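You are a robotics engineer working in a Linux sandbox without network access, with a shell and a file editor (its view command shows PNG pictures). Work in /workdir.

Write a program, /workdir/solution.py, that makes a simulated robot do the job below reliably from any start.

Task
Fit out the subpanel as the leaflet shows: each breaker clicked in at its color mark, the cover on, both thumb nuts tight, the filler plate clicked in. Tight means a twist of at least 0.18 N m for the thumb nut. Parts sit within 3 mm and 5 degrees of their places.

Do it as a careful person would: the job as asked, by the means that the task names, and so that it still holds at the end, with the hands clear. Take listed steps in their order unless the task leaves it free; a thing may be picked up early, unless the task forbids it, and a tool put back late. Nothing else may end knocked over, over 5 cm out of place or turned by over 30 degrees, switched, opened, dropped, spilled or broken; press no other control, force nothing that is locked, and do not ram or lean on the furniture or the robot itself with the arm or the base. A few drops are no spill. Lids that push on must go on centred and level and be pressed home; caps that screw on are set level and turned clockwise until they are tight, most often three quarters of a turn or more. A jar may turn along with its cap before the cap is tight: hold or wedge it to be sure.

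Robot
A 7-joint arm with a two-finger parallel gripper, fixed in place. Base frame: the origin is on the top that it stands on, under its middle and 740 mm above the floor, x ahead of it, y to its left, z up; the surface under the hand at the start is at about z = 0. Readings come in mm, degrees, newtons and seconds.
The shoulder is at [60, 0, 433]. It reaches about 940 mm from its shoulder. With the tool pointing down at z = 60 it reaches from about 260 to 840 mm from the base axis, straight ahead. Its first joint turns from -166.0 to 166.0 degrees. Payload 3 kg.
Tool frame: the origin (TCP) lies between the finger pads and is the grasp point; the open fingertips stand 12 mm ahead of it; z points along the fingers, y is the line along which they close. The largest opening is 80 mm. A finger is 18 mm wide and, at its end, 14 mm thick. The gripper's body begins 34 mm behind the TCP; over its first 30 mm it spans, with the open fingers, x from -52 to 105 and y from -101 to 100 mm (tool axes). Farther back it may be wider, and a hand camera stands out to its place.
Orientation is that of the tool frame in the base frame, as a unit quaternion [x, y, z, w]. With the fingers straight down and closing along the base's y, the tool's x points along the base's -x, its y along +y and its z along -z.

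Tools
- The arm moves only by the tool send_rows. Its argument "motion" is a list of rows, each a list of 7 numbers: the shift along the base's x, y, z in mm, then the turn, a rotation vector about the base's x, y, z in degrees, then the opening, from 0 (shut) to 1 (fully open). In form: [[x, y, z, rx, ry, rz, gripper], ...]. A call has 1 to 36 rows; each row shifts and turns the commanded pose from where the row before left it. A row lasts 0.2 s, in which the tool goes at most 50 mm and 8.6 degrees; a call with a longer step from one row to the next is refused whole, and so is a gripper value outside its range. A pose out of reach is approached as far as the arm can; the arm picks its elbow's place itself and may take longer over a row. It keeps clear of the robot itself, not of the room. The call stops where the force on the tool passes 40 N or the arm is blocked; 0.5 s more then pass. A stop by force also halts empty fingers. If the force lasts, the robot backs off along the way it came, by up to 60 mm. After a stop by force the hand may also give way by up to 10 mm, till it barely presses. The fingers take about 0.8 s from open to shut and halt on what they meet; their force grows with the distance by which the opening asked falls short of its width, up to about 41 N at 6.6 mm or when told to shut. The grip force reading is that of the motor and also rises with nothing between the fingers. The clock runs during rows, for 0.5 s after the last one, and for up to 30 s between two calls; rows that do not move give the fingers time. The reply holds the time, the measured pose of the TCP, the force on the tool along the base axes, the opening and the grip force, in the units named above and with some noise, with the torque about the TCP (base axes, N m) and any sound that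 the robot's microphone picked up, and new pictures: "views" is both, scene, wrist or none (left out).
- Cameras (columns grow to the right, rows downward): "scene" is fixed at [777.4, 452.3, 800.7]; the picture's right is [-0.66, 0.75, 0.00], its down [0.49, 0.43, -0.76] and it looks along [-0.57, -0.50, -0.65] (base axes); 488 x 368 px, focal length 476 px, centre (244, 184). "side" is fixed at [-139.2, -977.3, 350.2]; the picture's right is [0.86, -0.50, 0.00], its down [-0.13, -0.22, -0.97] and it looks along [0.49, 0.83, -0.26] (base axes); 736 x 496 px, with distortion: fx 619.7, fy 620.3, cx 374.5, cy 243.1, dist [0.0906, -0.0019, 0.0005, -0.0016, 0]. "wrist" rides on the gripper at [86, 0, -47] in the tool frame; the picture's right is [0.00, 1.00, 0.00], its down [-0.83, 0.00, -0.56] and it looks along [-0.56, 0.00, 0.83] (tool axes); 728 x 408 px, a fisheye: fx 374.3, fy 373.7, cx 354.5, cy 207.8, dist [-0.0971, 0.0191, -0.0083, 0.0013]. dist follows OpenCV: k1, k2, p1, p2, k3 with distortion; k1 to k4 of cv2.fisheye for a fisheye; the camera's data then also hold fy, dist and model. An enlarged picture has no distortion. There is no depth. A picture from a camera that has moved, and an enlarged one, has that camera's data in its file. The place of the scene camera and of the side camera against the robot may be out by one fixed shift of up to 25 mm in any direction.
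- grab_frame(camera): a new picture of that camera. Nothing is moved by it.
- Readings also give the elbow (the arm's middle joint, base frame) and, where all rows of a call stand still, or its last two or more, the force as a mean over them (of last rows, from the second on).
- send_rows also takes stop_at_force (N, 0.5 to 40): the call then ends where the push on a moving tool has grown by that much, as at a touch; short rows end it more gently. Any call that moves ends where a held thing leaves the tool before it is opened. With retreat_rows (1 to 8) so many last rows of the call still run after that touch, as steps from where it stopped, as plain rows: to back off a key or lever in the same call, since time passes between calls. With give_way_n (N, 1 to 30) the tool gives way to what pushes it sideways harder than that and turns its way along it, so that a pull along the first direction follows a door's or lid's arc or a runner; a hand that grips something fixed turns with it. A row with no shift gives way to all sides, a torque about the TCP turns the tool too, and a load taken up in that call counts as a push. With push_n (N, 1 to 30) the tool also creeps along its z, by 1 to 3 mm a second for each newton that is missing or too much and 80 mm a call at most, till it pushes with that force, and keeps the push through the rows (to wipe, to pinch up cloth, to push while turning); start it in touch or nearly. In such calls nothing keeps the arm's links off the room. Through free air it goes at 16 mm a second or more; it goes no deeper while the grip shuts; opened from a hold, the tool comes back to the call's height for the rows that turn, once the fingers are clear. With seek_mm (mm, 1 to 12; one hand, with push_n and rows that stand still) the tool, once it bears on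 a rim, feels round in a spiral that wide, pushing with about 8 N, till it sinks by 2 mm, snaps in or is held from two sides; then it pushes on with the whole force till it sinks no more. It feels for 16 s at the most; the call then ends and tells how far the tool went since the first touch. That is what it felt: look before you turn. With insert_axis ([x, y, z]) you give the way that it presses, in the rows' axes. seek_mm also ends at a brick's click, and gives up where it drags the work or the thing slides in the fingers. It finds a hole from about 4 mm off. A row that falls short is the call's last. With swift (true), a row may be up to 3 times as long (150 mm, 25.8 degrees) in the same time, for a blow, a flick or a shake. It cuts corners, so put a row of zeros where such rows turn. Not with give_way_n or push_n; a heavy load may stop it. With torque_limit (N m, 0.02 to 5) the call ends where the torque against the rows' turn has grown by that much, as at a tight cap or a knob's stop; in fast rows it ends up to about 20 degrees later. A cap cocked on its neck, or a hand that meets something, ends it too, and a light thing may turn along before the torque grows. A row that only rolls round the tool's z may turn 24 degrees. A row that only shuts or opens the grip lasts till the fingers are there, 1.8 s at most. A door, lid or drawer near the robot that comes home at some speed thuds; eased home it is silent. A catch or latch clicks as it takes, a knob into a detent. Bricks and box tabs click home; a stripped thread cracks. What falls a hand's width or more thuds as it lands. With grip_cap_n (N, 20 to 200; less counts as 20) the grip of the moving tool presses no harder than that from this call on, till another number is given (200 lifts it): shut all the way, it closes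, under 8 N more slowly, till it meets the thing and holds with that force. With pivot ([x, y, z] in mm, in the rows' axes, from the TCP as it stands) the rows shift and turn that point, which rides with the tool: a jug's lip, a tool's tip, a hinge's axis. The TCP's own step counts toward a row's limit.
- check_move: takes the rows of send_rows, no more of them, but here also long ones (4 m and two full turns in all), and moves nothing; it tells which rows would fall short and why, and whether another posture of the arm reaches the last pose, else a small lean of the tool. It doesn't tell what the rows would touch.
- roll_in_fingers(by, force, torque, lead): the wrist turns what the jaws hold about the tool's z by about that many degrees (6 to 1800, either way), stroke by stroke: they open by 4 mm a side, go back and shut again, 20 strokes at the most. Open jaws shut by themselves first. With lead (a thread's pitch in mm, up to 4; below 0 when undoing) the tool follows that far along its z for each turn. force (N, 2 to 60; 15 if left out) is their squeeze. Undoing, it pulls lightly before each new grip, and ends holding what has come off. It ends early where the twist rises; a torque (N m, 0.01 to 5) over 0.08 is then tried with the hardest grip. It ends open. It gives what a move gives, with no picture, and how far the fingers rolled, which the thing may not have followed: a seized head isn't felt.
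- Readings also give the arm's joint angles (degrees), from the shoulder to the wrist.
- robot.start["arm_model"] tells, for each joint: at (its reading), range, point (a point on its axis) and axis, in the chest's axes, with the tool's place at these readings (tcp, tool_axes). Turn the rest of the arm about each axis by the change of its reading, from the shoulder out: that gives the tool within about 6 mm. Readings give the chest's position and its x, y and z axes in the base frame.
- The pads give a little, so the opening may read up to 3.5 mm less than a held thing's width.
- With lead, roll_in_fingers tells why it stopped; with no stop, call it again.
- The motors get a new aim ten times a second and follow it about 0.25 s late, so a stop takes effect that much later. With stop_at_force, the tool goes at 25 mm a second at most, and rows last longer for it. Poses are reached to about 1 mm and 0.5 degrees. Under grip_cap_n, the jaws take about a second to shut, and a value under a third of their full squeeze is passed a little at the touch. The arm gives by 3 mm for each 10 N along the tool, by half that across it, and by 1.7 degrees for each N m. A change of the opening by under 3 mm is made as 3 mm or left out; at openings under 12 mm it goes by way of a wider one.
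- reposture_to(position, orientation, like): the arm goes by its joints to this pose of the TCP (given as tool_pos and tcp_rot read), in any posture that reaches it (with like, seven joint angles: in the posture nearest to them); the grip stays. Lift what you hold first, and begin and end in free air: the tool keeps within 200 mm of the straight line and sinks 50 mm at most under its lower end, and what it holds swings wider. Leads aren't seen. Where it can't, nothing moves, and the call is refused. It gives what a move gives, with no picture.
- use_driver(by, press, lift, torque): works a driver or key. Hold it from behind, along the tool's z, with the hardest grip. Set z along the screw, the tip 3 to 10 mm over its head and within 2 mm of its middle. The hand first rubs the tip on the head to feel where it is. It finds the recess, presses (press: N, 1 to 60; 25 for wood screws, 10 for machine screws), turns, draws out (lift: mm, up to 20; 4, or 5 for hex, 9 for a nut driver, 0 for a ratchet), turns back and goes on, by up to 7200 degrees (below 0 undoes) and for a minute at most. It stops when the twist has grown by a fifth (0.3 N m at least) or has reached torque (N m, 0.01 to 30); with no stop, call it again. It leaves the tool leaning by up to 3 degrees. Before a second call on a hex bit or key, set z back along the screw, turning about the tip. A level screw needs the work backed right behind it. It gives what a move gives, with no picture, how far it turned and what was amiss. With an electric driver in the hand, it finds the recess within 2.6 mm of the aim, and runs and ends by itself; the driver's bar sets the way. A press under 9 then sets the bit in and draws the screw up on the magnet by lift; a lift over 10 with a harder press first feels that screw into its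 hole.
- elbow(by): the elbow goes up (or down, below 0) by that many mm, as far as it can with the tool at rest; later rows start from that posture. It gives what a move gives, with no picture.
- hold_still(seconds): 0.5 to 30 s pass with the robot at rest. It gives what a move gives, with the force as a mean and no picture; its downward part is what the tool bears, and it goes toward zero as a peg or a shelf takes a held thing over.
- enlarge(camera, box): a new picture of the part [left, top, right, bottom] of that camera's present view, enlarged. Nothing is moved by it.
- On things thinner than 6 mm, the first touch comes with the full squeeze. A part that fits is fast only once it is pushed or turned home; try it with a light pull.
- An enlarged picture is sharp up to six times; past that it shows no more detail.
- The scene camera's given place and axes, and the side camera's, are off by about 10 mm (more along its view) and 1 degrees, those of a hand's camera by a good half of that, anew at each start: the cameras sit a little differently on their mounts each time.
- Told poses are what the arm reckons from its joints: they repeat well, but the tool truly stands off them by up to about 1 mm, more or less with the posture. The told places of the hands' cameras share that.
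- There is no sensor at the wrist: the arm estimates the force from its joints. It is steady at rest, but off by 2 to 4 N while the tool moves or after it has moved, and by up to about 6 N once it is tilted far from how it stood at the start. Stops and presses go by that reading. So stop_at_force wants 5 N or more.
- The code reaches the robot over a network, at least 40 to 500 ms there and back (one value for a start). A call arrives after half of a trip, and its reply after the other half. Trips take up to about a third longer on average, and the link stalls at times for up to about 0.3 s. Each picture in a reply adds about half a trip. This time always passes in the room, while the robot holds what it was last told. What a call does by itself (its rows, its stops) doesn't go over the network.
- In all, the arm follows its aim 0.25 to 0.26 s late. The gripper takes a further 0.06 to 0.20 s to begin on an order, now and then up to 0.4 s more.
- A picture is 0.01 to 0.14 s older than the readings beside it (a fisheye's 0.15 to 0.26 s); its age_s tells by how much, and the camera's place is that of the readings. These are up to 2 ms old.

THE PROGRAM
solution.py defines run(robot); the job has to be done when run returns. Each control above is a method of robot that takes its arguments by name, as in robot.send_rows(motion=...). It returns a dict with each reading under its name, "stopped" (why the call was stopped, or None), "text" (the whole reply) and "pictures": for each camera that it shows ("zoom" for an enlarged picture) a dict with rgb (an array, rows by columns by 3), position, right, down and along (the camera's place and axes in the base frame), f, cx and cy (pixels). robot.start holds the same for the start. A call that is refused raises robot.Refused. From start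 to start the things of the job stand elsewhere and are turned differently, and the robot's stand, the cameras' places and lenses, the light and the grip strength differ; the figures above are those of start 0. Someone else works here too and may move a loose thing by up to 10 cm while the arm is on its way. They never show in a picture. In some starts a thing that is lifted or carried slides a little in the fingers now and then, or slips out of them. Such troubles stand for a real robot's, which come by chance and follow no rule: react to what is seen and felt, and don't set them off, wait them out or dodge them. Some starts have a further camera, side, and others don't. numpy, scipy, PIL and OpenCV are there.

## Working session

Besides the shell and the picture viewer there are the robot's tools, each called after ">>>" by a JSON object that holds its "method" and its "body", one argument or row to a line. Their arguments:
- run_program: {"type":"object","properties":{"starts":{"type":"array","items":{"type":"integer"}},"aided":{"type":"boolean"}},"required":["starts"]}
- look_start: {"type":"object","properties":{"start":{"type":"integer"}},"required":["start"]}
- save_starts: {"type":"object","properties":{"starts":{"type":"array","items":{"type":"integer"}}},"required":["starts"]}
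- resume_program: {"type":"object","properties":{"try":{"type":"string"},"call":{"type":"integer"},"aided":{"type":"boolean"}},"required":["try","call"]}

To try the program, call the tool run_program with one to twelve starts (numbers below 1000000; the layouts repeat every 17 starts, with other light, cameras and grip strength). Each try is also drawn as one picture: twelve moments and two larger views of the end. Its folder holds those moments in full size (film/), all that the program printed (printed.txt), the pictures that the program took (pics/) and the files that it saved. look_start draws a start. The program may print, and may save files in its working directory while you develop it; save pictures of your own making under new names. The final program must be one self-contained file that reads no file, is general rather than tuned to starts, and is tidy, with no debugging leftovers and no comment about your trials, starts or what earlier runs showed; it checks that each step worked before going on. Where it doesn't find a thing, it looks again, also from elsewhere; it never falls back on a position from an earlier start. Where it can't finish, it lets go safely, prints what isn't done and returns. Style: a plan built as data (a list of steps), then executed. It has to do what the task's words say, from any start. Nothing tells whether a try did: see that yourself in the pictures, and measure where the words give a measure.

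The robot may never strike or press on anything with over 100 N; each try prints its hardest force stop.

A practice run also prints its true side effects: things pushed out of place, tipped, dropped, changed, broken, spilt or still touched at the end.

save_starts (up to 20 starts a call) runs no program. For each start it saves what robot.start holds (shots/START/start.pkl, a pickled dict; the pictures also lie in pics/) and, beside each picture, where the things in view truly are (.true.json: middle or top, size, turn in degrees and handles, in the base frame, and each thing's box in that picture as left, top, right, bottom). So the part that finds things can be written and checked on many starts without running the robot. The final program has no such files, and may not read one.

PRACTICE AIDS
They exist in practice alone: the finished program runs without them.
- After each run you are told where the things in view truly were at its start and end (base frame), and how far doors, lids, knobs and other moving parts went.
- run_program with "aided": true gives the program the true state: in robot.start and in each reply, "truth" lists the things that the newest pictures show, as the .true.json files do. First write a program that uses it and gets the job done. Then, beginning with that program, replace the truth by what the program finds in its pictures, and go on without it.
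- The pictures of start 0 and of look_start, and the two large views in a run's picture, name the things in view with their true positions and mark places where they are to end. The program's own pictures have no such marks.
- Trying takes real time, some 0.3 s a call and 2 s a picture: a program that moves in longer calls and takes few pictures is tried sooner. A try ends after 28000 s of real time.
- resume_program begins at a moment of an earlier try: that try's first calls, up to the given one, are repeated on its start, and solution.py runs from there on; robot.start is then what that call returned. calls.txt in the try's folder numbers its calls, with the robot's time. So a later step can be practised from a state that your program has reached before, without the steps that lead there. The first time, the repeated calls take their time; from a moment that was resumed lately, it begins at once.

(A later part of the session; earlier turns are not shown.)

```bash
cd /workdir && ls -la . src v | head -120 && cat src/a_geom.py
```

```text
.:
total 88
drwxr-xr-x  8 agent agent 4096 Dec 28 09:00 .
drwxr-xr-x 22 root  root  4096 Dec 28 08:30 ..
-rw-r--r--  1 agent agent 2208 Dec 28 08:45 ba.py
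-rw-r--r--  1 agent agent  781 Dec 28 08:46 crop.py
-rw-r--r--  1 agent agent 1703 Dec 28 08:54 exp_base.py
-rw-r--r--  1 agent agent 5001 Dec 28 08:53 fitdev.py
-rw-r--r--  1 agent agent    0 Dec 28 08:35 head.py
-rw-r--r--  1 agent agent 2810 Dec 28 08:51 kin.py
-rw-r--r--  1 agent agent 2065 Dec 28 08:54 lib0.py
-rw-r--r--  1 agent agent  655 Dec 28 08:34 mont.py
drwxr-xr-x  2 agent agent 4096 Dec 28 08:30 pics
drwxr-xr-x  8 agent agent 4096 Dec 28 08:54 runs
drwxr-xr-x 27 agent agent 4096 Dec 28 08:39 shots
-rw-r--r--  1 agent agent 7511 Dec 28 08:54 solution.py
drwxr-xr-x  2 agent agent 4096 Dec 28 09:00 src
drwxr-xr-x  3 agent agent 4096 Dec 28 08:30 start0
-rw-r--r--  1 agent agent 1032 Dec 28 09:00 t1.py
-rw-r--r--  1 agent agent  950 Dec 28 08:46 tri.py
-rw-r--r--  1 agent agent  684 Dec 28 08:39 truth.py
drwxr-xr-x  2 agent agent 4096 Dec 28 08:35 v
-rw-r--r--  1 agent agent  176 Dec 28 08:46 x0.npy

src:
total 28
drwxr-xr-x 2 agent agent  4096 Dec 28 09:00 .
drwxr-xr-x 8 agent agent  4096 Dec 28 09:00 ..
-rw-r--r-- 1 agent agent  2634 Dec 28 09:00 a_geom.py
-rw-r--r-- 1 agent agent 14144 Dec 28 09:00 b_arm.py

v:
total 5488
drwxr-xr-x 2 agent agent    4096 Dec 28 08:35 .
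drwxr-xr-x 8 agent agent    4096 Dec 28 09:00 ..
-rw-r--r-- 1 agent agent 2249807 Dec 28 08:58 a.png
-rw-r--r-- 1 agent agent 2372789 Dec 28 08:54 b.png
-rw-r--r-- 1 agent agent  981115 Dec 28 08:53 c.png
import math
from dataclasses import dataclass, field

import cv2
import numpy as np
from scipy.sparse.csgraph import dijkstra
from scipy.spatial.transform import Rotation

# --------------------------------------------------------------------------
# Poses: 4x4 matrices, millimetres and degrees
# --------------------------------------------------------------------------

UP = np.array([0.0, 0.0, 1.0])


def pose(position=(0, 0, 0), turn=None):
    out = np.eye(4)
    out[:3, 3] = position
    if turn is not None:
        out[:3, :3] = turn
    return out


def shift(x=0.0, y=0.0, z=0.0):
    return pose((x, y, z))


def twist(vector):
    """The pose of a shift (first three numbers) and a rotation vector (last three)."""
    return pose(vector[:3], cv2.Rodrigues(np.radians(np.asarray(vector[3:6], float)))[0])


def turn(axis, degrees):
    vector = np.zeros(6)
    vector[3 + "xyz".index(axis)] = degrees
    return twist(vector)


def flat(x, y, yaw, z=0.0):
    return shift(x, y, z) @ turn("z", yaw)


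def inv(T):
    return pose(-T[:3, :3].T @ T[:3, 3], T[:3, :3].T)


def apply(T, points):
    return np.asarray(points, float) @ T[:3, :3].T + T[:3, 3]


def rotvec(matrix):
    return Rotation.from_matrix(matrix).as_rotvec(degrees=True)


def apart(A, B):
    """Distance and angle between two poses."""
    return np.linalg.norm(A[:3, 3] - B[:3, 3]), np.linalg.norm(rotvec(A[:3, :3] @ B[:3, :3].T))


def between(A, B, share):
    spin = twist(np.r_[0, 0, 0, share * rotvec(B[:3, :3] @ A[:3, :3].T)])
    return pose(A[:3, 3] + share * (B[:3, 3] - A[:3, 3]), spin[:3, :3] @ A[:3, :3])


def yaw_of(T):
    return math.degrees(math.atan2(T[1, 0], T[0, 0]))


def unit(v):
    v = np.asarray(v, float)
    return v / np.maximum(np.linalg.norm(v, axis=-1, keepdims=True), 1e-12)


def square_up(matrix):
    u, _, vt = np.linalg.svd(matrix)
    return u @ vt


def box(x0, x1, y0, y1, z0, z1):
    return np.array([[x0, y0, z0], [x1, y1, z1]], float)


def corners(b):
    return np.array([[b[i, 0], b[j, 1], b[k, 2]] for i in (0, 1) for j in (0, 1) for k in (0, 1)])


def rays_blocked(eye, points, boxes, slack=0.35):
    """Whether the line of sight from eye to each point passes through one of the boxes."""
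    blocked = np.zeros(len(points), bool)
    ray = points - eye
    ray = np.where(np.abs(ray) < 1e-9, 1e-9, ray)
    for lo, hi in boxes:
        trim = np.minimum(slack, (hi - lo) / 3)
        a, b = (lo + trim - eye) / ray, (hi - trim - eye) / ray
        enter, leave = np.minimum(a, b).max(1), np.maximum(a, b).min(1)
        blocked |= (enter < leave) & (enter < 1) & (leave > 0)
    return blocked
```

```bash
cd /workdir && cat src/b_arm.py && cat t1.py
```

```text
# --------------------------------------------------------------------------
# The arm: kinematics and clearance
# --------------------------------------------------------------------------

SHOULDER = np.array([60.0, 0.0, 433.0])
UPPER_ARM = np.array([82.5, 0.0, 316.0])
FOREARM = np.array([-82.5, 0.0, 384.0])
WRIST = np.array([-88.0, 0.0, 207.0])
# The elbow is kept short of straight, and the wrist from folding back on the forearm.
JOINT_RANGE = np.array([[-164, 164], [-99, 99], [-164, 164], [33, 174],
                        [-164, 164], [-33, 125], [-209, 119]], float)
TOOL_DOWN = pose(turn=np.diag([-1.0, 1.0, -1.0]))
FINGERTIP = 12.0
FULL_GAP = 80.0

# Balls round the links: (frame, x, y, z, radius), the frames as in link_frames.
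LINK_BALLS = np.array([
    (0, 0, 60, 0, 64), (0, 0, -60, 0, 64),
    (1, 0, 0, 110, 64), (1, 0, 0, 190, 64), (1, 35, 0, 265, 64),
    (2, 0, 52, 0, 60), (2, 0, -52, 0, 60), (2, -55, 0, 65, 60),
    (2, -82.5, 0, 130, 60), (2, -82.5, 0, 175, 56),
    (3, 0, 55, -165, 42), (3, 0, 80, -115, 36), (3, 0, 85, -62, 40),
    (3, 0, 75, 0, 53), (3, 0, 15, 0, 53),
    (4, -45, 0, 0, 56), (4, -88, 0, -38, 52), (4, -88, 0, 15, 52), (4, -88, 0, 70, 50)])
UPPER_BALLS, LOWER_BALLS = slice(0, 4), slice(9, None)
TRUNK_BALLS = np.array([(60, 0, z, 67) for z in (125, 170, 215, 260, 305, 350, 395)]
                       + [(-20, 0, 130, 80)], float)


def about_z(angle):
    c, s, o = np.cos(angle), np.sin(angle), np.zeros_like(angle)
    return np.stack([c, -s, o, s, c, o, o, o, o + 1], -1).reshape(*np.shape(angle), 3, 3)


def about_y(angle):
    c, s, o = np.cos(angle), np.sin(angle), np.zeros_like(angle)
    return np.stack([c, o, s, o, o + 1, o, -s, o, c], -1).reshape(*np.shape(angle), 3, 3)


def link_frames(joints):
    """Frames of the turret, upper arm, forearm, both wrist links and the tool."""
    a = np.radians(np.asarray(joints, float))
    z, y = about_z(a), about_y(a)
    out = np.zeros((*a.shape[:-1], 6, 4, 4))
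    R, p = out[..., :3, :3], out[..., :3, 3]
    out[..., 3, 3] = 1
    R[..., 0, :, :] = z[..., 0, :, :]
    R[..., 1, :, :] = z[..., 0, :, :] @ y[..., 1, :, :] @ z[..., 2, :, :]
    for k, spin in ((2, y), (3, z), (4, y), (5, z)):
        R[..., k, :, :] = R[..., k - 1, :, :] @ spin[..., k + 1, :, :]
    p[..., 0, :] = p[..., 1, :] = SHOULDER
    p[..., 2, :] = SHOULDER + R[..., 1, :, :] @ UPPER_ARM
    p[..., 3, :] = p[..., 4, :] = p[..., 2, :] + R[..., 2, :, :] @ FOREARM
    p[..., 5, :] = p[..., 4, :] + R[..., 4, :, :] @ WRIST
    return out


def tool_at(joints):
    return link_frames(joints)[..., 5, :, :]


def joint_slack(joints):
    return np.minimum(joints - JOINT_RANGE[:, 0], JOINT_RANGE[:, 1] - joints).min(-1)


def postures(T, step=5.0):
    """The postures that put the tool at T, in closed form for a sweep of the last joint."""
    roll = np.arange(JOINT_RANGE[6, 0] + 1, JOINT_RANGE[6, 1], step)
    wrist = T[:3, :3] @ about_z(-np.radians(roll))
    span = T[:3, 3] - wrist @ WRIST - SHOULDER
    upper, lower = np.linalg.norm(UPPER_ARM), np.linalg.norm(FOREARM)
    cosine = ((span ** 2).sum(1) - upper ** 2 - lower ** 2) / (2 * upper * lower)
    a4 = (np.arccos(np.clip(cosine, -1, 1)) + math.atan2(UPPER_ARM[0], UPPER_ARM[2])
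          - math.atan2(FOREARM[0], FOREARM[2]))
    in_forearm = UPPER_ARM @ about_y(a4) + FOREARM
    in_wrist = np.einsum("nji,nj->ni", wrist, span)
    ratio = in_forearm[:, 2] / np.hypot(in_wrist[:, 0], in_wrist[:, 2])
    solvable = (np.abs(cosine) < 1) & (np.abs(ratio) < 1)
    found = []
    for bend in (1, -1):
        a6 = bend * np.arccos(np.clip(ratio, -1, 1)) - np.arctan2(in_wrist[:, 0], in_wrist[:, 2])
        between_links = np.einsum("nij,nj->ni", about_y(a6), in_wrist)
        a5 = np.arctan2(0, in_forearm[:, 0]) - np.arctan2(between_links[:, 1], between_links[:, 0])
        arm = wrist @ about_y(-a6) @ about_z(-a5) @ about_y(-a4)
        for lean in (1, -1):
            a1 = np.arctan2(lean * arm[:, 1, 2], lean * arm[:, 0, 2])
            a2 = lean * np.arccos(np.clip(arm[:, 2, 2], -1, 1))
            a3 = np.arctan2(lean * arm[:, 2, 1], -lean * arm[:, 2, 0])
            angles = (np.degrees(np.stack([a1, a2, a3, a4, a5, a6], 1)) + 180) % 360 - 180
            found.append(np.c_[angles, roll][solvable])
    found = np.concatenate(found)
    return found[joint_slack(found) > 0]


def jacobian(frames):
    """Metres and radians of the tool per radian of each joint."""
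    link, axis = [0, 0, 1, 2, 3, 4, 5], [2, 1, 2, 1, 2, 1, 2]
    axes = np.stack([frames[..., k, :3, a] for k, a in zip(link, axis)], -2)
    lever = frames[..., 5:, :3, 3] - frames[..., link, :3, 3]
    return np.swapaxes(np.concatenate([np.cross(axes, lever) / 1000, axes], -1), -1, -2)


def follow(joints, goal):
    """The postures that the arm passes as the tool goes straight to goal, or None if it can't.

    The arm takes the least joint motion that does the move."""
    joints = np.array(joints, float)
    start = tool_at(joints)
    distance, angle = apart(start, goal)
    count = int(max(distance / 10, angle / 4)) + 1
    passed = [joints]
    for k in range(1, count + 1):
        aim = between(start, goal, k / count)
        for _ in range(2):
            frames = link_frames(joints)
            spin = aim[:3, :3] @ frames[5, :3, :3].T
            error = np.r_[(aim[:3, 3] - frames[5, :3, 3]) / 1000,
                          (spin - spin.T)[[2, 0, 1], [1, 2, 0]] / 2]
            J = jacobian(frames)
            joints = joints + np.degrees(J.T @ np.linalg.solve(J @ J.T + 1e-7 * np.eye(6), error))
        if joint_slack(joints) < 1 or np.abs(joints - passed[-1]).max() > 16:
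            return None
        passed.append(joints)
    return np.array(passed)


def awkwardness(joints):
    """A posture's cost: joints near their stops, a low elbow, a twisted arm, poor control."""
    frames = link_frames(joints)
    slack = np.minimum(joints - JOINT_RANGE[:, 0], JOINT_RANGE[:, 1] - joints)
    control = np.linalg.svd(jacobian(frames), compute_uv=False)[..., -1]
    return ((np.maximum(0, 16 - slack) ** 2).sum(-1) / 8 + (760 - frames[..., 2, 2, 3]) / 12
            + np.abs(joints[..., 2]) / 8 + np.abs(joints[..., 4]) / 25
            + np.maximum(0, 0.1 - control) * 300)


class Solids:
    """A set of oriented boxes."""

    def __init__(self, *placed):
        """Each argument is a pose and a list of boxes in its frame."""
        pairs = [(T, b) for T, boxes in placed for b in boxes]
        self.frames = np.array([T @ pose(b.mean(0)) for T, b in pairs]).reshape(-1, 4, 4)
        self.halves = np.array([(b[1] - b[0]) / 2 for _, b in pairs]).reshape(-1, 3)

    def __add__(self, other):
        out = Solids()
        out.frames = np.concatenate([self.frames, other.frames])
        out.halves = np.concatenate([self.halves, other.halves])
        return out

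    def moved(self, T):
        out = Solids()
        out.frames, out.halves = T @ self.frames, self.halves
        return out

    def point_gap(self, points):
        """Distance from each point to the nearest box."""
        local = np.einsum("mji,...mj->...mi", self.frames[:, :3, :3],
                          points[..., None, :] - self.frames[:, :3, 3])
        outside = np.maximum(np.abs(local) - self.halves, 0)
        return np.linalg.norm(outside, axis=-1).min(-1, initial=1e3)

    def lowest(self, poses):
        """Height of the lowest corner with the set at each pose."""
        placed = poses[:, None] @ self.frames
        drop = (np.abs(placed[..., 2, :3]) * self.halves).sum(-1)
        return (placed[..., 2, 3] - drop).min(1, initial=1e3)

    def gap(self, poses, other):
        """A lower bound of the distance to another set with this one at each pose."""
        placed = poses[:, None] @ self.frames
        far = np.einsum("mji,nkmj->nkmi", other.frames[:, :3, :3],
                        placed[:, :, None, :3, 3] - other.frames[:, :3, 3])
        gaps = (np.linalg.norm(np.maximum(np.abs(far) - other.halves, 0), axis=-1)
                - np.linalg.norm(self.halves, axis=1)[:, None])
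        n, k, m = np.nonzero(gaps < 45)
        if len(n):
            mine = np.swapaxes(placed[n, k, :3, :3], 1, 2)
            theirs = np.swapaxes(other.frames[m, :3, :3], 1, 2)
            crossed = np.cross(mine[:, :, None], theirs[:, None] + 1e-6).reshape(-1, 9, 3)
            axes = np.concatenate([mine, theirs, unit(crossed)], 1)
            offset = placed[n, k, :3, 3] - other.frames[m, :3, 3]
            reach = (np.abs(axes @ np.swapaxes(mine, 1, 2)) @ self.halves[k, :, None]
                     + np.abs(axes @ np.swapaxes(theirs, 1, 2)) @ other.halves[m, :, None])
            separation = (np.abs(axes @ offset[:, :, None]) - reach).max((1, 2))
            gaps[n, k, m] = np.where(separation > 0, np.maximum(separation, gaps[n, k, m]), separation)
        return gaps.min((1, 2), initial=1e3)


def finger_boxes(gap):
    half = gap / 2
    one = [box(-9, 9, half, half + 14, -6, FINGERTIP), box(-10, 10, half + 5, half + 20, -16, -6),
           box(-11, 11, half + 5, half + 27, -34, -16)]
    return one + [np.sort(b * [1, -1, 1], axis=0) for b in one]


PALM_BOXES = [box(-22, 22, -101, 101, -62, -34), box(-32, 32, -103, 103, -100, -62),
              box(-53, -20, -18, 18, -83, -40)]
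PALM = Solids((np.eye(4), PALM_BOXES + [box(25, 85, -6, 6, -100, -62), box(-42, 42, -97, 0, -152, -105)]),
              (shift(95, 0, -60) @ turn("y", -34), [box(-15, 15, -17, 17, -15, 15)]))
STAND = Solids((np.eye(4), [box(-210, 152, -132, 220, 68, 101), box(-115, 115, -115, 115, 0, 68),
                            box(-210, -130, 135, 215, 100, 1500)]))


def fingers(gap):
    return Solids((np.eye(4), finger_boxes(gap)))


def arm_clearance(joints, hand, room):
    """For each posture, how far the links keep from the table, the room and the arm itself.

    hand is what rides on the tool; it is checked against the arm alone."""
    frames = link_frames(joints)
    on = frames[:, LINK_BALLS[:, 0].astype(int)]
    centres = np.einsum("nkij,kj->nki", on[..., :3, :3], LINK_BALLS[:, 1:4]) + on[..., :3, 3]
    radii = LINK_BALLS[:, 4]
    outside = (np.minimum(room.point_gap(centres), centres[..., 2]) - radii).min(1)
    trunk = np.broadcast_to(TRUNK_BALLS[:, :3], (len(joints), len(TRUNK_BALLS), 3))
    body = np.concatenate([trunk, centres[:, UPPER_BALLS]], 1)
    body_radii = np.r_[TRUNK_BALLS[:, 3], radii[UPPER_BALLS]]
    links = (np.linalg.norm(centres[:, LOWER_BALLS, None] - body[:, None], axis=-1)
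             - radii[LOWER_BALLS, None] - body_radii).min((1, 2))
    tool = frames[:, 5]
    in_tool = np.einsum("nji,nkj->nki", tool[:, :3, :3], body - tool[:, None, :3, 3])
    return np.minimum(np.minimum(outside, links), (hand.point_gap(in_tool) - body_radii).min(1))


def hand_clearance(poses, hand, room):
    return np.minimum(hand.gap(poses, room), hand.lowest(poses))


def find_route(start, goal, hand, room, tilt_limit, barred=()):
    """Postures between which the arm can swing by its joints, clear of the room, or None.

    tilt_limit bounds how far the tool may lean from its slope at the two ends."""
    ends = np.array([start, goal])
    tools = tool_at(ends)
    hand_room = min(22.0, hand_clearance(tools, hand, room).min() - 2)
    arm_room = min(25.0, arm_clearance(ends, hand, room).min() - 3)
    slopes = tools[:, 2, :3]
    leeway = tilt_limit + math.degrees(math.acos(np.clip(slopes[0] @ slopes[1], -1, 1))) / 2
    slope = unit(slopes.sum(0))

    def free(path):
        poses = tool_at(path)
        return ((poses[:, 2, :3] @ slope > math.cos(math.radians(leeway))).all()
                and hand_clearance(poses, hand, room).min() > hand_room
                and arm_clearance(path, hand, room).min() > arm_room)

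    def line(a, b):
        return np.linspace(a, b, int(np.abs(a - b).max() / 2.5) + 2)

    def detours(count):
        for _ in range(count):
            T = between(tools[0], tools[1], chance.uniform(0, 1))
            bearings = np.arctan2(tools[:, 1, 3], tools[:, 0, 3] - SHOULDER[0])
            bearing = chance.uniform(bearings.min() - 0.35, bearings.max() + 0.35)
            place = SHOULDER + chance.uniform(240, 560) * np.array([math.cos(bearing), math.sin(bearing), 0])
            place[2] = chance.uniform(tools[:, 2, 3].min(), tools[:, 2, 3].max() + 170)
            T = pose(place) @ turn("z", chance.uniform(-180, 180)) @ pose(turn=T[:3, :3])
            options = postures(T, 12)
            if len(options):
                middle = start + chance.uniform(0, 1) * (goal - start)
                yield options[np.argmin(np.abs(options - middle).sum(1) + 2 * awkwardness(options))]

    chance = np.random.default_rng(len(barred))
    nodes, verdicts = [np.array(start, float), np.array(goal, float)], {}
    for extra in (0, 1, 25, 60, 120):
        if extra == 1:
            lifts = [follow(q, shift(z=dz) @ T) for q, T in zip(ends, tools) for dz in (50, 130)]
            fresh = [path[-1] for path in lifts if path is not None]
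        else:
            fresh = list(detours(extra))
        nodes += [q for q in fresh if free(q[None])]
        points = np.array(nodes)
        costs = np.linalg.norm((points[:, None] - points) * [2, 2, 1.5, 1.5, 1, 1, 0.5], axis=-1) + 25
        for (i, j), good in verdicts.items():
            costs[i, j] = costs[j, i] = costs[i, j] if good else np.inf
        for _ in range(150):
            length, before = dijkstra(costs, indices=0, return_predecessors=True)
            if not np.isfinite(length[1]):
                break
            chain = [1]
            while chain[0]:
                chain.insert(0, before[chain[0]])
            for i, j in zip(chain, chain[1:]):
                if (i, j) not in verdicts:
                    path = line(nodes[i], nodes[j])
                    verdicts[i, j] = free(path) and not any(
                        np.abs(path[1:-1] - q).max(1).min(initial=99) < 8 for q in barred)
                if not verdicts[i, j]:
                    costs[i, j] = costs[j, i] = np.inf
                    break
            else:
                return [nodes[i] for i in chain[1:]]
    return None
exec(open('src/a_geom.py').read()+open('src/b_arm.py').read())
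import time
np.set_printoptions(suppress=True,linewidth=150,precision=1)
print(tool_at([-128.0, -67.2, 112.4, 112.5, 33.2, 101.1, -45.5])[:3,3])
PAN=flat(310,-50,-90.2); LEAF=flat(572,-111,-89)
room=STAND+Solids((PAN,[box(-135,135,-110,110,0,90),box(-160,160,-135,135,0,9)]),(LEAF@shift(0,-96,0)@turn('x',-30),[box(-210,210,0,6,0,304)]))
hand=PALM+fingers(42)
def choose(T):
    Q=postures(T); c=awkwardness(Q)+np.maximum(0,30-arm_clearance(Q,hand,room))*2; return Q[np.argmin(c)],c.min()
for X in (-89,-50,0,63):
  for yaw in (0,180):
    T=PAN@flat(X,-30,yaw,102)@TOOL_DOWN; t=time.time(); q,c=choose(T); p=follow(q,shift(z=90)@T)
    print(X,yaw,q,round(c),None if p is None else (p[-1],arm_clearance(p,hand,room).min().round()),round(time.time()-t,3))
    q0,_=choose(flat(183,-428,-80+yaw,200)@TOOL_DOWN); t=time.time()
    if p is not None: print('    ',q0,find_route(q0,p[-1],hand+Solids((np.eye(4),[box(-13,13,-38,38,-12,63)])),room,20),round(time.time()-t,3))
```

```bash
cd /workdir && cat fitdev.py && cat lib0.py && cat truth.py && cat exp_base.py
```

```text
exec(open('src/a_geom.py').read())
import pickle
from scipy.ndimage import map_coordinates
class View:
    def __init__(s,p,mount=np.eye(4)):
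        s.rgb=p['rgb']; s.told=pose(p['position'],square_up(np.array([p['right'],p['down'],p['along']]).T))
        s.f,s.cx,s.cy=p['f'],p['cx'],p['cy']; s.mount=mount
        s.img=cv2.GaussianBlur(s.rgb.astype(np.float32),(0,0),0.8)
    def pix(s,q): return np.stack([s.cx+s.f*q[...,0]/q[...,2],s.cy+s.f*q[...,1]/q[...,2]],-1)
def box_edges(b):
    out=[]
    for ax in range(3):
        if b[1,ax]==b[0,ax]: continue
        o=[a for a in range(3) if a!=ax]
        for i in ((0,1) if b[0,o[0]]!=b[1,o[0]] else (0,)):
            for j in ((0,1) if b[0,o[1]]!=b[1,o[1]] else (0,)):
                A=np.zeros(3);A[o[0]]=b[i,o[0]];A[o[1]]=b[j,o[1]];B=A.copy();A[ax]=b[0,ax];B[ax]=b[1,ax]; out.append((A,B))
    return out
def ring(c,r,n=16):
    a=np.arange(n+1)*2*np.pi/n; r=r/np.cos(np.pi/n); P=np.array(c)+r*np.c_[np.cos(a),np.sin(a),0*a]
    return list(zip(P[:-1],P[1:]))
def fit(views,build,x0,sig,radii=(3,1.5,.7),gap=3.,dbg=None):
    """build(x)-> (edges array (n,2,3), boxes, [T object->camera for each view])"""
    x=np.array(x0,float); E0=build(x)[0]
    cnt=np.maximum(1,(np.linalg.norm(E0[:,1]-E0[:,0],axis=1)/gap).astype(int))
    idx=np.repeat(np.arange(len(E0)),cnt); sh=np.concatenate([(np.arange(n)+.5)/n for n in cnt])[:,None]
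    def allpix(x):
        E,_,Ts=build(x); P=E[idx,0]*(1-sh)+E[idx,1]*sh
        return [v.pix(apply(T,P)) for v,T in zip(views,Ts)]
    for rad in radii:
        E,B,Ts=build(x); P=E[idx,0]*(1-sh)+E[idx,1]*sh; D=unit(E[idx,1]-E[idx,0])
        base=allpix(x); dpix=[allpix(x+np.eye(len(x))[k]*.01) for k in range(len(x))]
        J=[];G=[];keep=[]
        t=np.linspace(-rad*1.5,rad*1.5,61)
        for i,(v,T) in enumerate(zip(views,Ts)):
            q=apply(T,P); u=base[i]; tg=v.pix(apply(T,P+D*.1))-u; L=np.linalg.norm(tg,axis=1)*10; tg=unit(tg); n=tg[:,::-1]*[1,-1]; sc=v.f/q[:,2]
            ok=(q[:,2]>10)&(u>8).all(1)&(u<np.array(v.rgb.shape[1::-1])-8).all(1)&~rays_blocked(inv(T)[:3,3],P,B)
            if v.rgb.shape[0]==728 and v.f<600: ok&=~((u[:,1]>510)&(abs(u[:,0]-352)>150))
            u,n,tg,sc,L=u[ok],n[ok],tg[ok],sc[ok],L[ok]
            prof=0
            for a in (-.3,0,.3):
                c=u[:,None]+tg[:,None]*(a*gap*L*.7)[:,None,None]+n[:,None]*(t[None]*sc[:,None])[...,None]
                s=lambda c:np.stack([map_coordinates(v.img[...,k],[c[...,1],c[...,0]],order=1,mode='nearest') for k in range(3)],-1)
                prof=prof+(s(c+n[:,None])-s(c-n[:,None]))/3
            g=np.linalg.norm(prof,axis=-1)
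            G.append(g); J.append(np.stack([((d[i][ok]-u)*n).sum(1)/sc/.01 for d in dpix],1)); keep.append((u,n,sc))
        G=np.concatenate(G);J=np.concatenate(J)
        pk=np.zeros_like(G,bool); pk[:,1:-1]=(G[:,1:-1]>G[:,:-2])&(G[:,1:-1]>=G[:,2:])
        off=np.zeros_like(G); den=G[:,:-2]-2*G[:,1:-1]+G[:,2:]; off[:,1:-1]=.5*(G[:,:-2]-G[:,2:])/np.where(den<0,den,-1)
        tt=t+np.clip(off,-1,1)*(t[1]-t[0]); S=pk*G**2/(G**2+30**2)
        dx=np.zeros(len(x))
        for sg in np.geomspace(rad*.6,rad*.2,8):
            d=J@dx; w=S*np.exp(-.5*((tt-d[:,None])/sg)**2); W=w.sum(1); tar=(w*tt).sum(1)/(W+1e-9); W=W/(W+.3)
            H=(J.T*W)@J/.25**2+np.diag(1/np.array(sig,float)**2)
            dx=np.linalg.solve(H,J.T@(W*tar)/.25**2-(x-x0)/np.array(sig,float)**2)
        x=x+dx
    if dbg is not None:
        k=0;U=allpix(x)
        for v,(u,n,sc) in zip(views,keep):
            im=(255*(v.rgb[:,:,::-1]/255.)**.7).astype(np.uint8).copy()
            for a,b,c in zip(u,n,sc):
                p=a+b*c*(J[k]@dx); cv2.circle(im,(int(round(p[0])),int(round(p[1]))),1,(0,255,0) if W[k]>.3 else (0,0,255),-1);k+=1
            dbg.append(im)
    return x,np.sqrt(np.diag(np.linalg.inv(H))),np.sqrt((W*(tar-J@dx)**2).sum()/W.sum()),W.mean()
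def V(n,R='runs/005_start0/'): return View(pickle.load(open(R+n+'.pkl','rb'))[0],twist(np.load('x0.npy')))
def measure(names,par,model,T0,fixed=(),radii=(3,2,1.5,.7,.5),out='v/a.png',cols=2,w=None,camsig=.6,R='runs/005_start0/',gap=3.):
    views=[V(n,R) for n in names]; keys=list(par); n=len(keys)
    def build(x):
        solids,extra=model(**dict(zip(keys,x[:n])))
        E=np.array([e for b in solids for e in box_edges(b)]+list(extra))
        T=flat(x[n],x[n+1],x[n+2],x[n+3]); T=pose(T0[:3,3])@T@pose(turn=T0[:3,:3])
        return E,solids,[inv(v.told@v.mount@twist(x[n+4+6*i:n+10+6*i]))@T for i,v in enumerate(views)]
    x0=np.r_[list(par.values()),np.zeros(4+6*len(views))]; sig=np.r_[[1e-3 if k in fixed else 1.5 for k in keys],5,5,5,.3,([camsig]*3+[.1]*3)*len(views)]
    dbg=[]; x,s,rms,q=fit(views,build,x0,sig,radii,dbg=dbg,gap=gap)
    print({k:(round(float(a),2),round(float(b),2)) for k,a,b in zip(keys,x,s)}); print('pose',(x[n:n+4]+[*T0[:2,3],yaw_of(T0),0]).round(2),'rms',round(rms,3),round(q,2)); print(x[n+4:].reshape(-1,6).round(2).tolist())
    from mont import mont; mont(dbg,out,cols,w)
import numpy as np, cv2, math, pickle, json
from scipy.spatial.transform import Rotation as Rot
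def down(yaw=0.0):
    # tool pointing down, yaw about base z (0: closing along y, camera toward -x)
    return Rot.from_euler('z',yaw,degrees=True).as_matrix()@np.diag([-1.,1,-1])
CAM_P=np.array([86.,0,-47]); 
CAM_R=np.array([[0,1,0],[-.8273,0,-.5619],[-.5619,0,.8273]]).T  # columns right, down, along in tool
class Arm:
    def __init__(s,robot):
        s.r=robot; s.last=robot.start
        s.p=np.array(robot.start['tool_pos'],float); s.R=Rot.from_quat(robot.start['tcp_rot']).as_matrix(); s.g=1.0
        s.n=0
    def sync(s):
        s.p=np.array(s.last['tool_pos'],float); s.R=Rot.from_quat(s.last['tcp_rot']).as_matrix()
    def go(s,p=None,R=None,g=None,step=45,rstep=8,hold=0,**kw):
        p=s.p if p is None else np.array(p,float); R=s.R if R is None else R
        if g is not None: s.g=g
        d=p-s.p; rv=Rot.from_matrix(R@s.R.T).as_rotvec(degrees=True)
        n=max(1,int(math.ceil(max(np.linalg.norm(d)/step,np.linalg.norm(rv)/rstep))))
        rows=[[*map(float,d/n),*map(float,rv/n),s.g]]*n+[[0,0,0,0,0,0,s.g]]*hold
        while rows:
            s.last=s.r.send_rows(motion=rows[:36],**kw); rows=rows[36:]
            if s.last['stopped']: s.sync(); return s.last
        s.p=p; s.R=R
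        return s.last
    def cam_at(s,eye,target,yaw_hint=None,**kw):
        pass
    def snap(s,name,cam='wrist',box=None):
        r=s.r.grab_frame(camera=cam) if box is None else s.r.enlarge(camera=cam,box=list(box))
        p=list(r['pictures'].values())[0]
        cv2.imwrite(name+'.png',p['rgb'][:,:,::-1]); pickle.dump((p,r.get('truth'),s.last['tool_pos'],s.last['tcp_rot']),open(name+'.pkl','wb'))
        return p
def look_pose(eye,target,up):
    # camera at eye looking at target; picture's up ~ up
    a=np.array(target,float)-eye; a/=np.linalg.norm(a)
    d=-np.array(up,float); d-=a*(d@a); d/=np.linalg.norm(d)
    C=np.array([np.cross(d,a),d,a]).T
    R=C@CAM_R.T
    U,_,V=np.linalg.svd(R); R=U@V
    return np.array(eye,float)-R@CAM_P,R
import json,pickle,sys,glob
def things(s):
    T={}
    for f in glob.glob(f'shots/{s}/pics/000_*.true.json'):
        for t in json.load(open(f))['things']:
            if 'yaw' not in t: continue
            T[(t['name'],tuple(t['centre']))]=t
    return T
if __name__=='__main__':
  for s in map(int,sys.argv[1:]):
    d=pickle.load(open(f'shots/{s}/start.pkl','rb'))
    w=d['pictures']['wrist']
    print(s,s%17,d['tool_pos'],d['pictures']['scene']['position'], list(d['pictures']), w['f'],w['cx'],w['cy'],w['dist'])
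    print('   ','; '.join(f"{k[0][:7] if k[0][:3]!='sub' else k[0]} {[int(x) for x in k[1]]} y{t['yaw']:.0f} t{t['tilt']}" for k,t in sorted(things(s).items())))
def rep(a,q):
    f=fk(q)
    try:
        r=a.r.reposture_to(position=[float(x) for x in f['T']],orientation=[float(x) for x in Rot.from_matrix(f['R7']).as_quat()],like=[float(x) for x in q])
    except a.r.Refused as e:
        print('REFUSED',e); return
    a.last=r; a.p=f['T']; a.R=f['R7']; print('rep',np.round(q),np.round(r['joint angles']),r['clock'],r['stopped']); return r
def margin(Q): return np.minimum(Q-LIMITS[:,0],LIMITS[:,1]-Q).min(-1)
def best(p,R,cost=None):
    Q=ik(np.array(p,float),R,np.arange(-208,119,1))
    c=-fk(Q)['E'][:,2]/10+np.maximum(0,15-margin(Q))*3+abs(Q[:,2])/20 if cost is None else cost(Q)
    return Q[np.argmin(c)]
def show(a,tag=''):
    r=a.last; extra=[l for l in r['text'].split('\n') if l.split(':')[0] not in ('clock','tool_pos','tcp_rot','force','mean force','moment','finger_gap','grasp_force','joint angles','elbow','chest position','chest axes',"joints allow a turn about the tool's z of",'stops so far')]
    print(tag,r['tool_pos'],'cmd',np.round(a.p,1),'F',r['force'],'M',r['moment'],'gap',r['finger_gap'],r['grasp_force'],extra)
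def sidebox(robot,P,h,cam='side'):
    c=robot.start['pictures'][cam]; d=np.array(P)-c['position']; z=d@c['along']; H,W=c['rgb'].shape[:2]
    u=c['cx']+c['f']*(d@c['right'])/z; v=c['cy']+c['f']*(d@c['down'])/z; h=h*c['f']/z
    return [max(0,int(u-h)),max(0,int(v-h)),min(W,int(u+h)),min(H,int(v+h))]
def tr(a,name):
    for t in a.r.grab_frame(camera='wrist').get('truth',[]):
        if name in t['name']: print('   truth',{k:v for k,v in t.items() if k not in('size','box')})
PAN=np.array([310,-50,0.]); PY=-90.2
def pp(X,Y,Z): 
    c,s=np.cos(np.radians(PY)),np.sin(np.radians(PY)); return PAN+[c*X-s*Y,s*X+c*Y,Z]
```

```bash
cd /workdir && python3 - <<'E'
s=open('src/b_arm.py').read()
s=s.replace("lever = frames[..., 5:, :3, 3] - frames[..., link, :3, 3]","origins = frames[..., :3, 3]\n    lever = origins[..., 5:, :] - origins[..., link, :]")
open('src/b_arm.py','w').write(s)
E
python3 t1.py; cat solution.py | tail -40; python3 truth.py 0; cat shots/0/pics/000_scene.true.json | head -c 3000
```

```text
[444.6 -95.9 197.5]
-89 0 [   2.5   23.5   -2.7  154.4 -151.8   -2.3 -118. ] 14 None 0.009
-89 180 [   2.5   23.5   -2.7  154.4 -151.8   -2.3   62. ] 14 None 0.009
-50 0 [  9.4  23.2   2.  155.5 149.5  -1.6 -48. ] 14 None 0.008
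-50 180 [  -8.3   23.4   -2.2  155.  -152.1   -1.9   52. ] 14 None 0.008
0 0 [ -5.2  23.6   3.  154.3 150.7  -2.4 -63. ] 14 None 0.008
0 180 [ -20.6   23.6   -3.   154.4 -150.1   -2.4   37. ] 14 None 0.009
63 0 [-23.9  25.    6.3 150.6 149.8  -5.3 -78. ] 14 None 0.009
63 180 [-23.9  25.    6.3 150.6 149.8  -5.3 102. ] 14 None 0.009
    try:
        r=a.r.reposture_to(position=[float(x) for x in f['T']],orientation=[float(x) for x in Rot.from_matrix(f['R7']).as_quat()],like=[float(x) for x in q])
    except a.r.Refused as e:
        print('REFUSED',e); return
    a.last=r; a.p=f['T']; a.R=f['R7']; print('rep',np.round(q),np.round(r['joint angles']),r['clock'],r['stopped']); return r
def margin(Q): return np.minimum(Q-LIMITS[:,0],LIMITS[:,1]-Q).min(-1)
def best(p,R,cost=None):
    Q=ik(np.array(p,float),R,np.arange(-208,119,1))
    c=-fk(Q)['E'][:,2]/10+np.maximum(0,15-margin(Q))*3+abs(Q[:,2])/20 if cost is None else cost(Q)
    return Q[np.argmin(c)]
def show(a,tag=''):
    r=a.last; extra=[l for l in r['text'].split('\n') if l.split(':')[0] not in ('clock','tool_pos','tcp_rot','force','mean force','moment','finger_gap','grasp_force','joint angles','elbow','chest position','chest axes',"joints allow a turn about the tool's z of",'stops so far')]
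    print(tag,r['tool_pos'],'cmd',np.round(a.p,1),'F',r['force'],'M',r['moment'],'gap',r['finger_gap'],r['grasp_force'],extra)
def sidebox(robot,P,h,cam='side'):
    c=robot.start['pictures'][cam]; d=np.array(P)-c['position']; z=d@c['along']; H,W=c['rgb'].shape[:2]
    u=c['cx']+c['f']*(d@c['right'])/z; v=c['cy']+c['f']*(d@c['down'])/z; h=h*c['f']/z
    return [max(0,int(u-h)),max(0,int(v-h)),min(W,int(u+h)),min(H,int(v+h))]
def tr(a,name):
    for t in a.r.grab_frame(camera='wrist').get('truth',[]):
        if name in t['name']: print('   truth',{k:v for k,v in t.items() if k not in('size','box')})
PAN=np.array([310,-50,0.]); PY=-90.2
def pp(X,Y,Z): 
    c,s=np.cos(np.radians(PY)),np.sin(np.radians(PY)); return PAN+[c*X-s*Y,s*X+c*Y,Z]
def run(robot):
    a=Arm(robot)
    P=np.array([183,-428.6,62.5]); R=down(-80.4)
    rep(a,best(P+[0,0,120],R))
    a.go(P+[0,0,40],g=.75); a.go(P,step=10,hold=2,stop_at_force=10); show(a,'down')
    a.snap('g0',box=[150,104,560,408])
    a.go(g=0); show(a,'shut'); a.snap('g1',box=[150,104,560,408])
    a.go(P+[0,0,140],step=25,hold=2); show(a,'up'); a.snap('g2',box=[150,104,560,408]); a.snap('s2','side',sidebox(robot,a.p,80))
    T=pp(63.5,-30,200); R=down(PY)
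    print(best(T-[0,0,100],R).round())
    rep(a,follow(best(T-[0,0,100],R),T,R))
    a.go(T-[0,0,70],step=20,hold=2); show(a,'hover'); print(a.last['joint angles']); a.snap('g3',box=[0,0,728,408]); a.snap('g4')
    for k in range(16):
        a.go(a.p-[0,0,2 if k else 14],step=2,hold=2); show(a,'in')
        if a.last['stopped']: break
    tr(a,'ground')
    a.go(g=.7); show(a,'open'); a.go(a.p+[0,0,80],hold=2); a.snap('g5',box=[150,4,560,408]); tr(a,'ground')
0 0 [200.1, -442.0, 303.9] [777.4 452.3 800.7] ['scene', 'wrist', 'side'] 374.3 354.5 207.8 [-0.0971  0.0191 -0.0083  0.0013]
    double  [411, -265, 37] y-87 t0; fifteen [137, -273, 37] y-75 t0; fifteen [493, -396, 12] y-10 t90; filler  [233, -579, 13] y115 t0; ground  [183, -428, 37] y-80 t0; subpanel cover [279, 275, 13] y-91 t0; thumb n [127, -514, 8] y18 t0; thumb n [377, -587, 8] y95 t0; twenty- [247, -337, 12] y-93 t90; twenty- [375, -375, 12] y164 t90
{"time_s": 0.0, "things": [{"name": "subpanel cover", "centre": [279.0, 275.0, 13.0], "size": [270.0, 220.0, 25.0], "yaw": -91.0, "tilt": 0, "foot_top_z": [0.0, 25.0], "box": [249, 254, 438, 368]}, {"name": "fifteen-amp breaker", "centre": [137.0, -273.0, 37.0], "size": [25.0, 76.0, 74.0], "yaw": -75.0, "tilt": 0, "foot_top_z": [0.0, 74.0], "box": [178, 138, 203, 173]}, {"name": "twenty-amp breaker", "centre": [247.0, -337.0, 12.0], "size": [25.0, 76.0, 76.0], "yaw": -93.0, "tilt": 90, "foot_top_z": [0.0, 25.0], "box": [125, 160, 158, 187]}, {"name": "double breaker", "centre": [411.0, -265.0, 37.0], "size": [50.0, 76.0, 74.0], "yaw": -87.0, "tilt": 0, "foot_top_z": [0.0, 74.0], "box": [80, 192, 124, 238]}, {"name": "twenty-amp breaker", "centre": [375.0, -375.0, 12.0], "size": [25.0, 76.0, 76.0], "yaw": 164.0, "tilt": 90, "foot_top_z": [0.0, 25.0], "box": [67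, 176, 106, 204]}, {"name": "fifteen-amp breaker", "centre": [493.0, -396.0, 12.0], "size": [25.0, 76.0, 74.0], "yaw": -10.0, "tilt": 90, "foot_top_z": [0.0, 25.0], "box": [26, 195, 60, 221]}, {"name": "ground fault breaker", "centre": [183.0, -428.0, 37.0], "size": [25.0, 76.0, 74.0], "yaw": -80.0, "tilt": 0, "foot_top_z": [0.0, 74.0], "box": [122, 123, 151, 158]}, {"name": "thumb nut", "centre": [127.0, -514.0, 8.0], "size": [26.0, 26.0, 16.0], "yaw": 18.0, "tilt": 0, "foot_top_z": [0.0, 16.0], "box": [129, 121, 138, 129]}, {"name": "thumb nut", "centre": [377.0, -587.0, 8.0], "size": [26.0, 26.0, 16.0], "yaw": 95.0, "tilt": 0, "foot_top_z": [0.0, 16.0], "box": [35, 150, 46, 159]}, {"name": "filler plate", "centre": [233.0, -579.0, 13.0], "size": [24.0, 52.0, 25.0], "yaw": 115.0, "tilt": 0, "foot_top_z": [0.0, 25.0], "box": [80, 127, 97, 140]}]}
```

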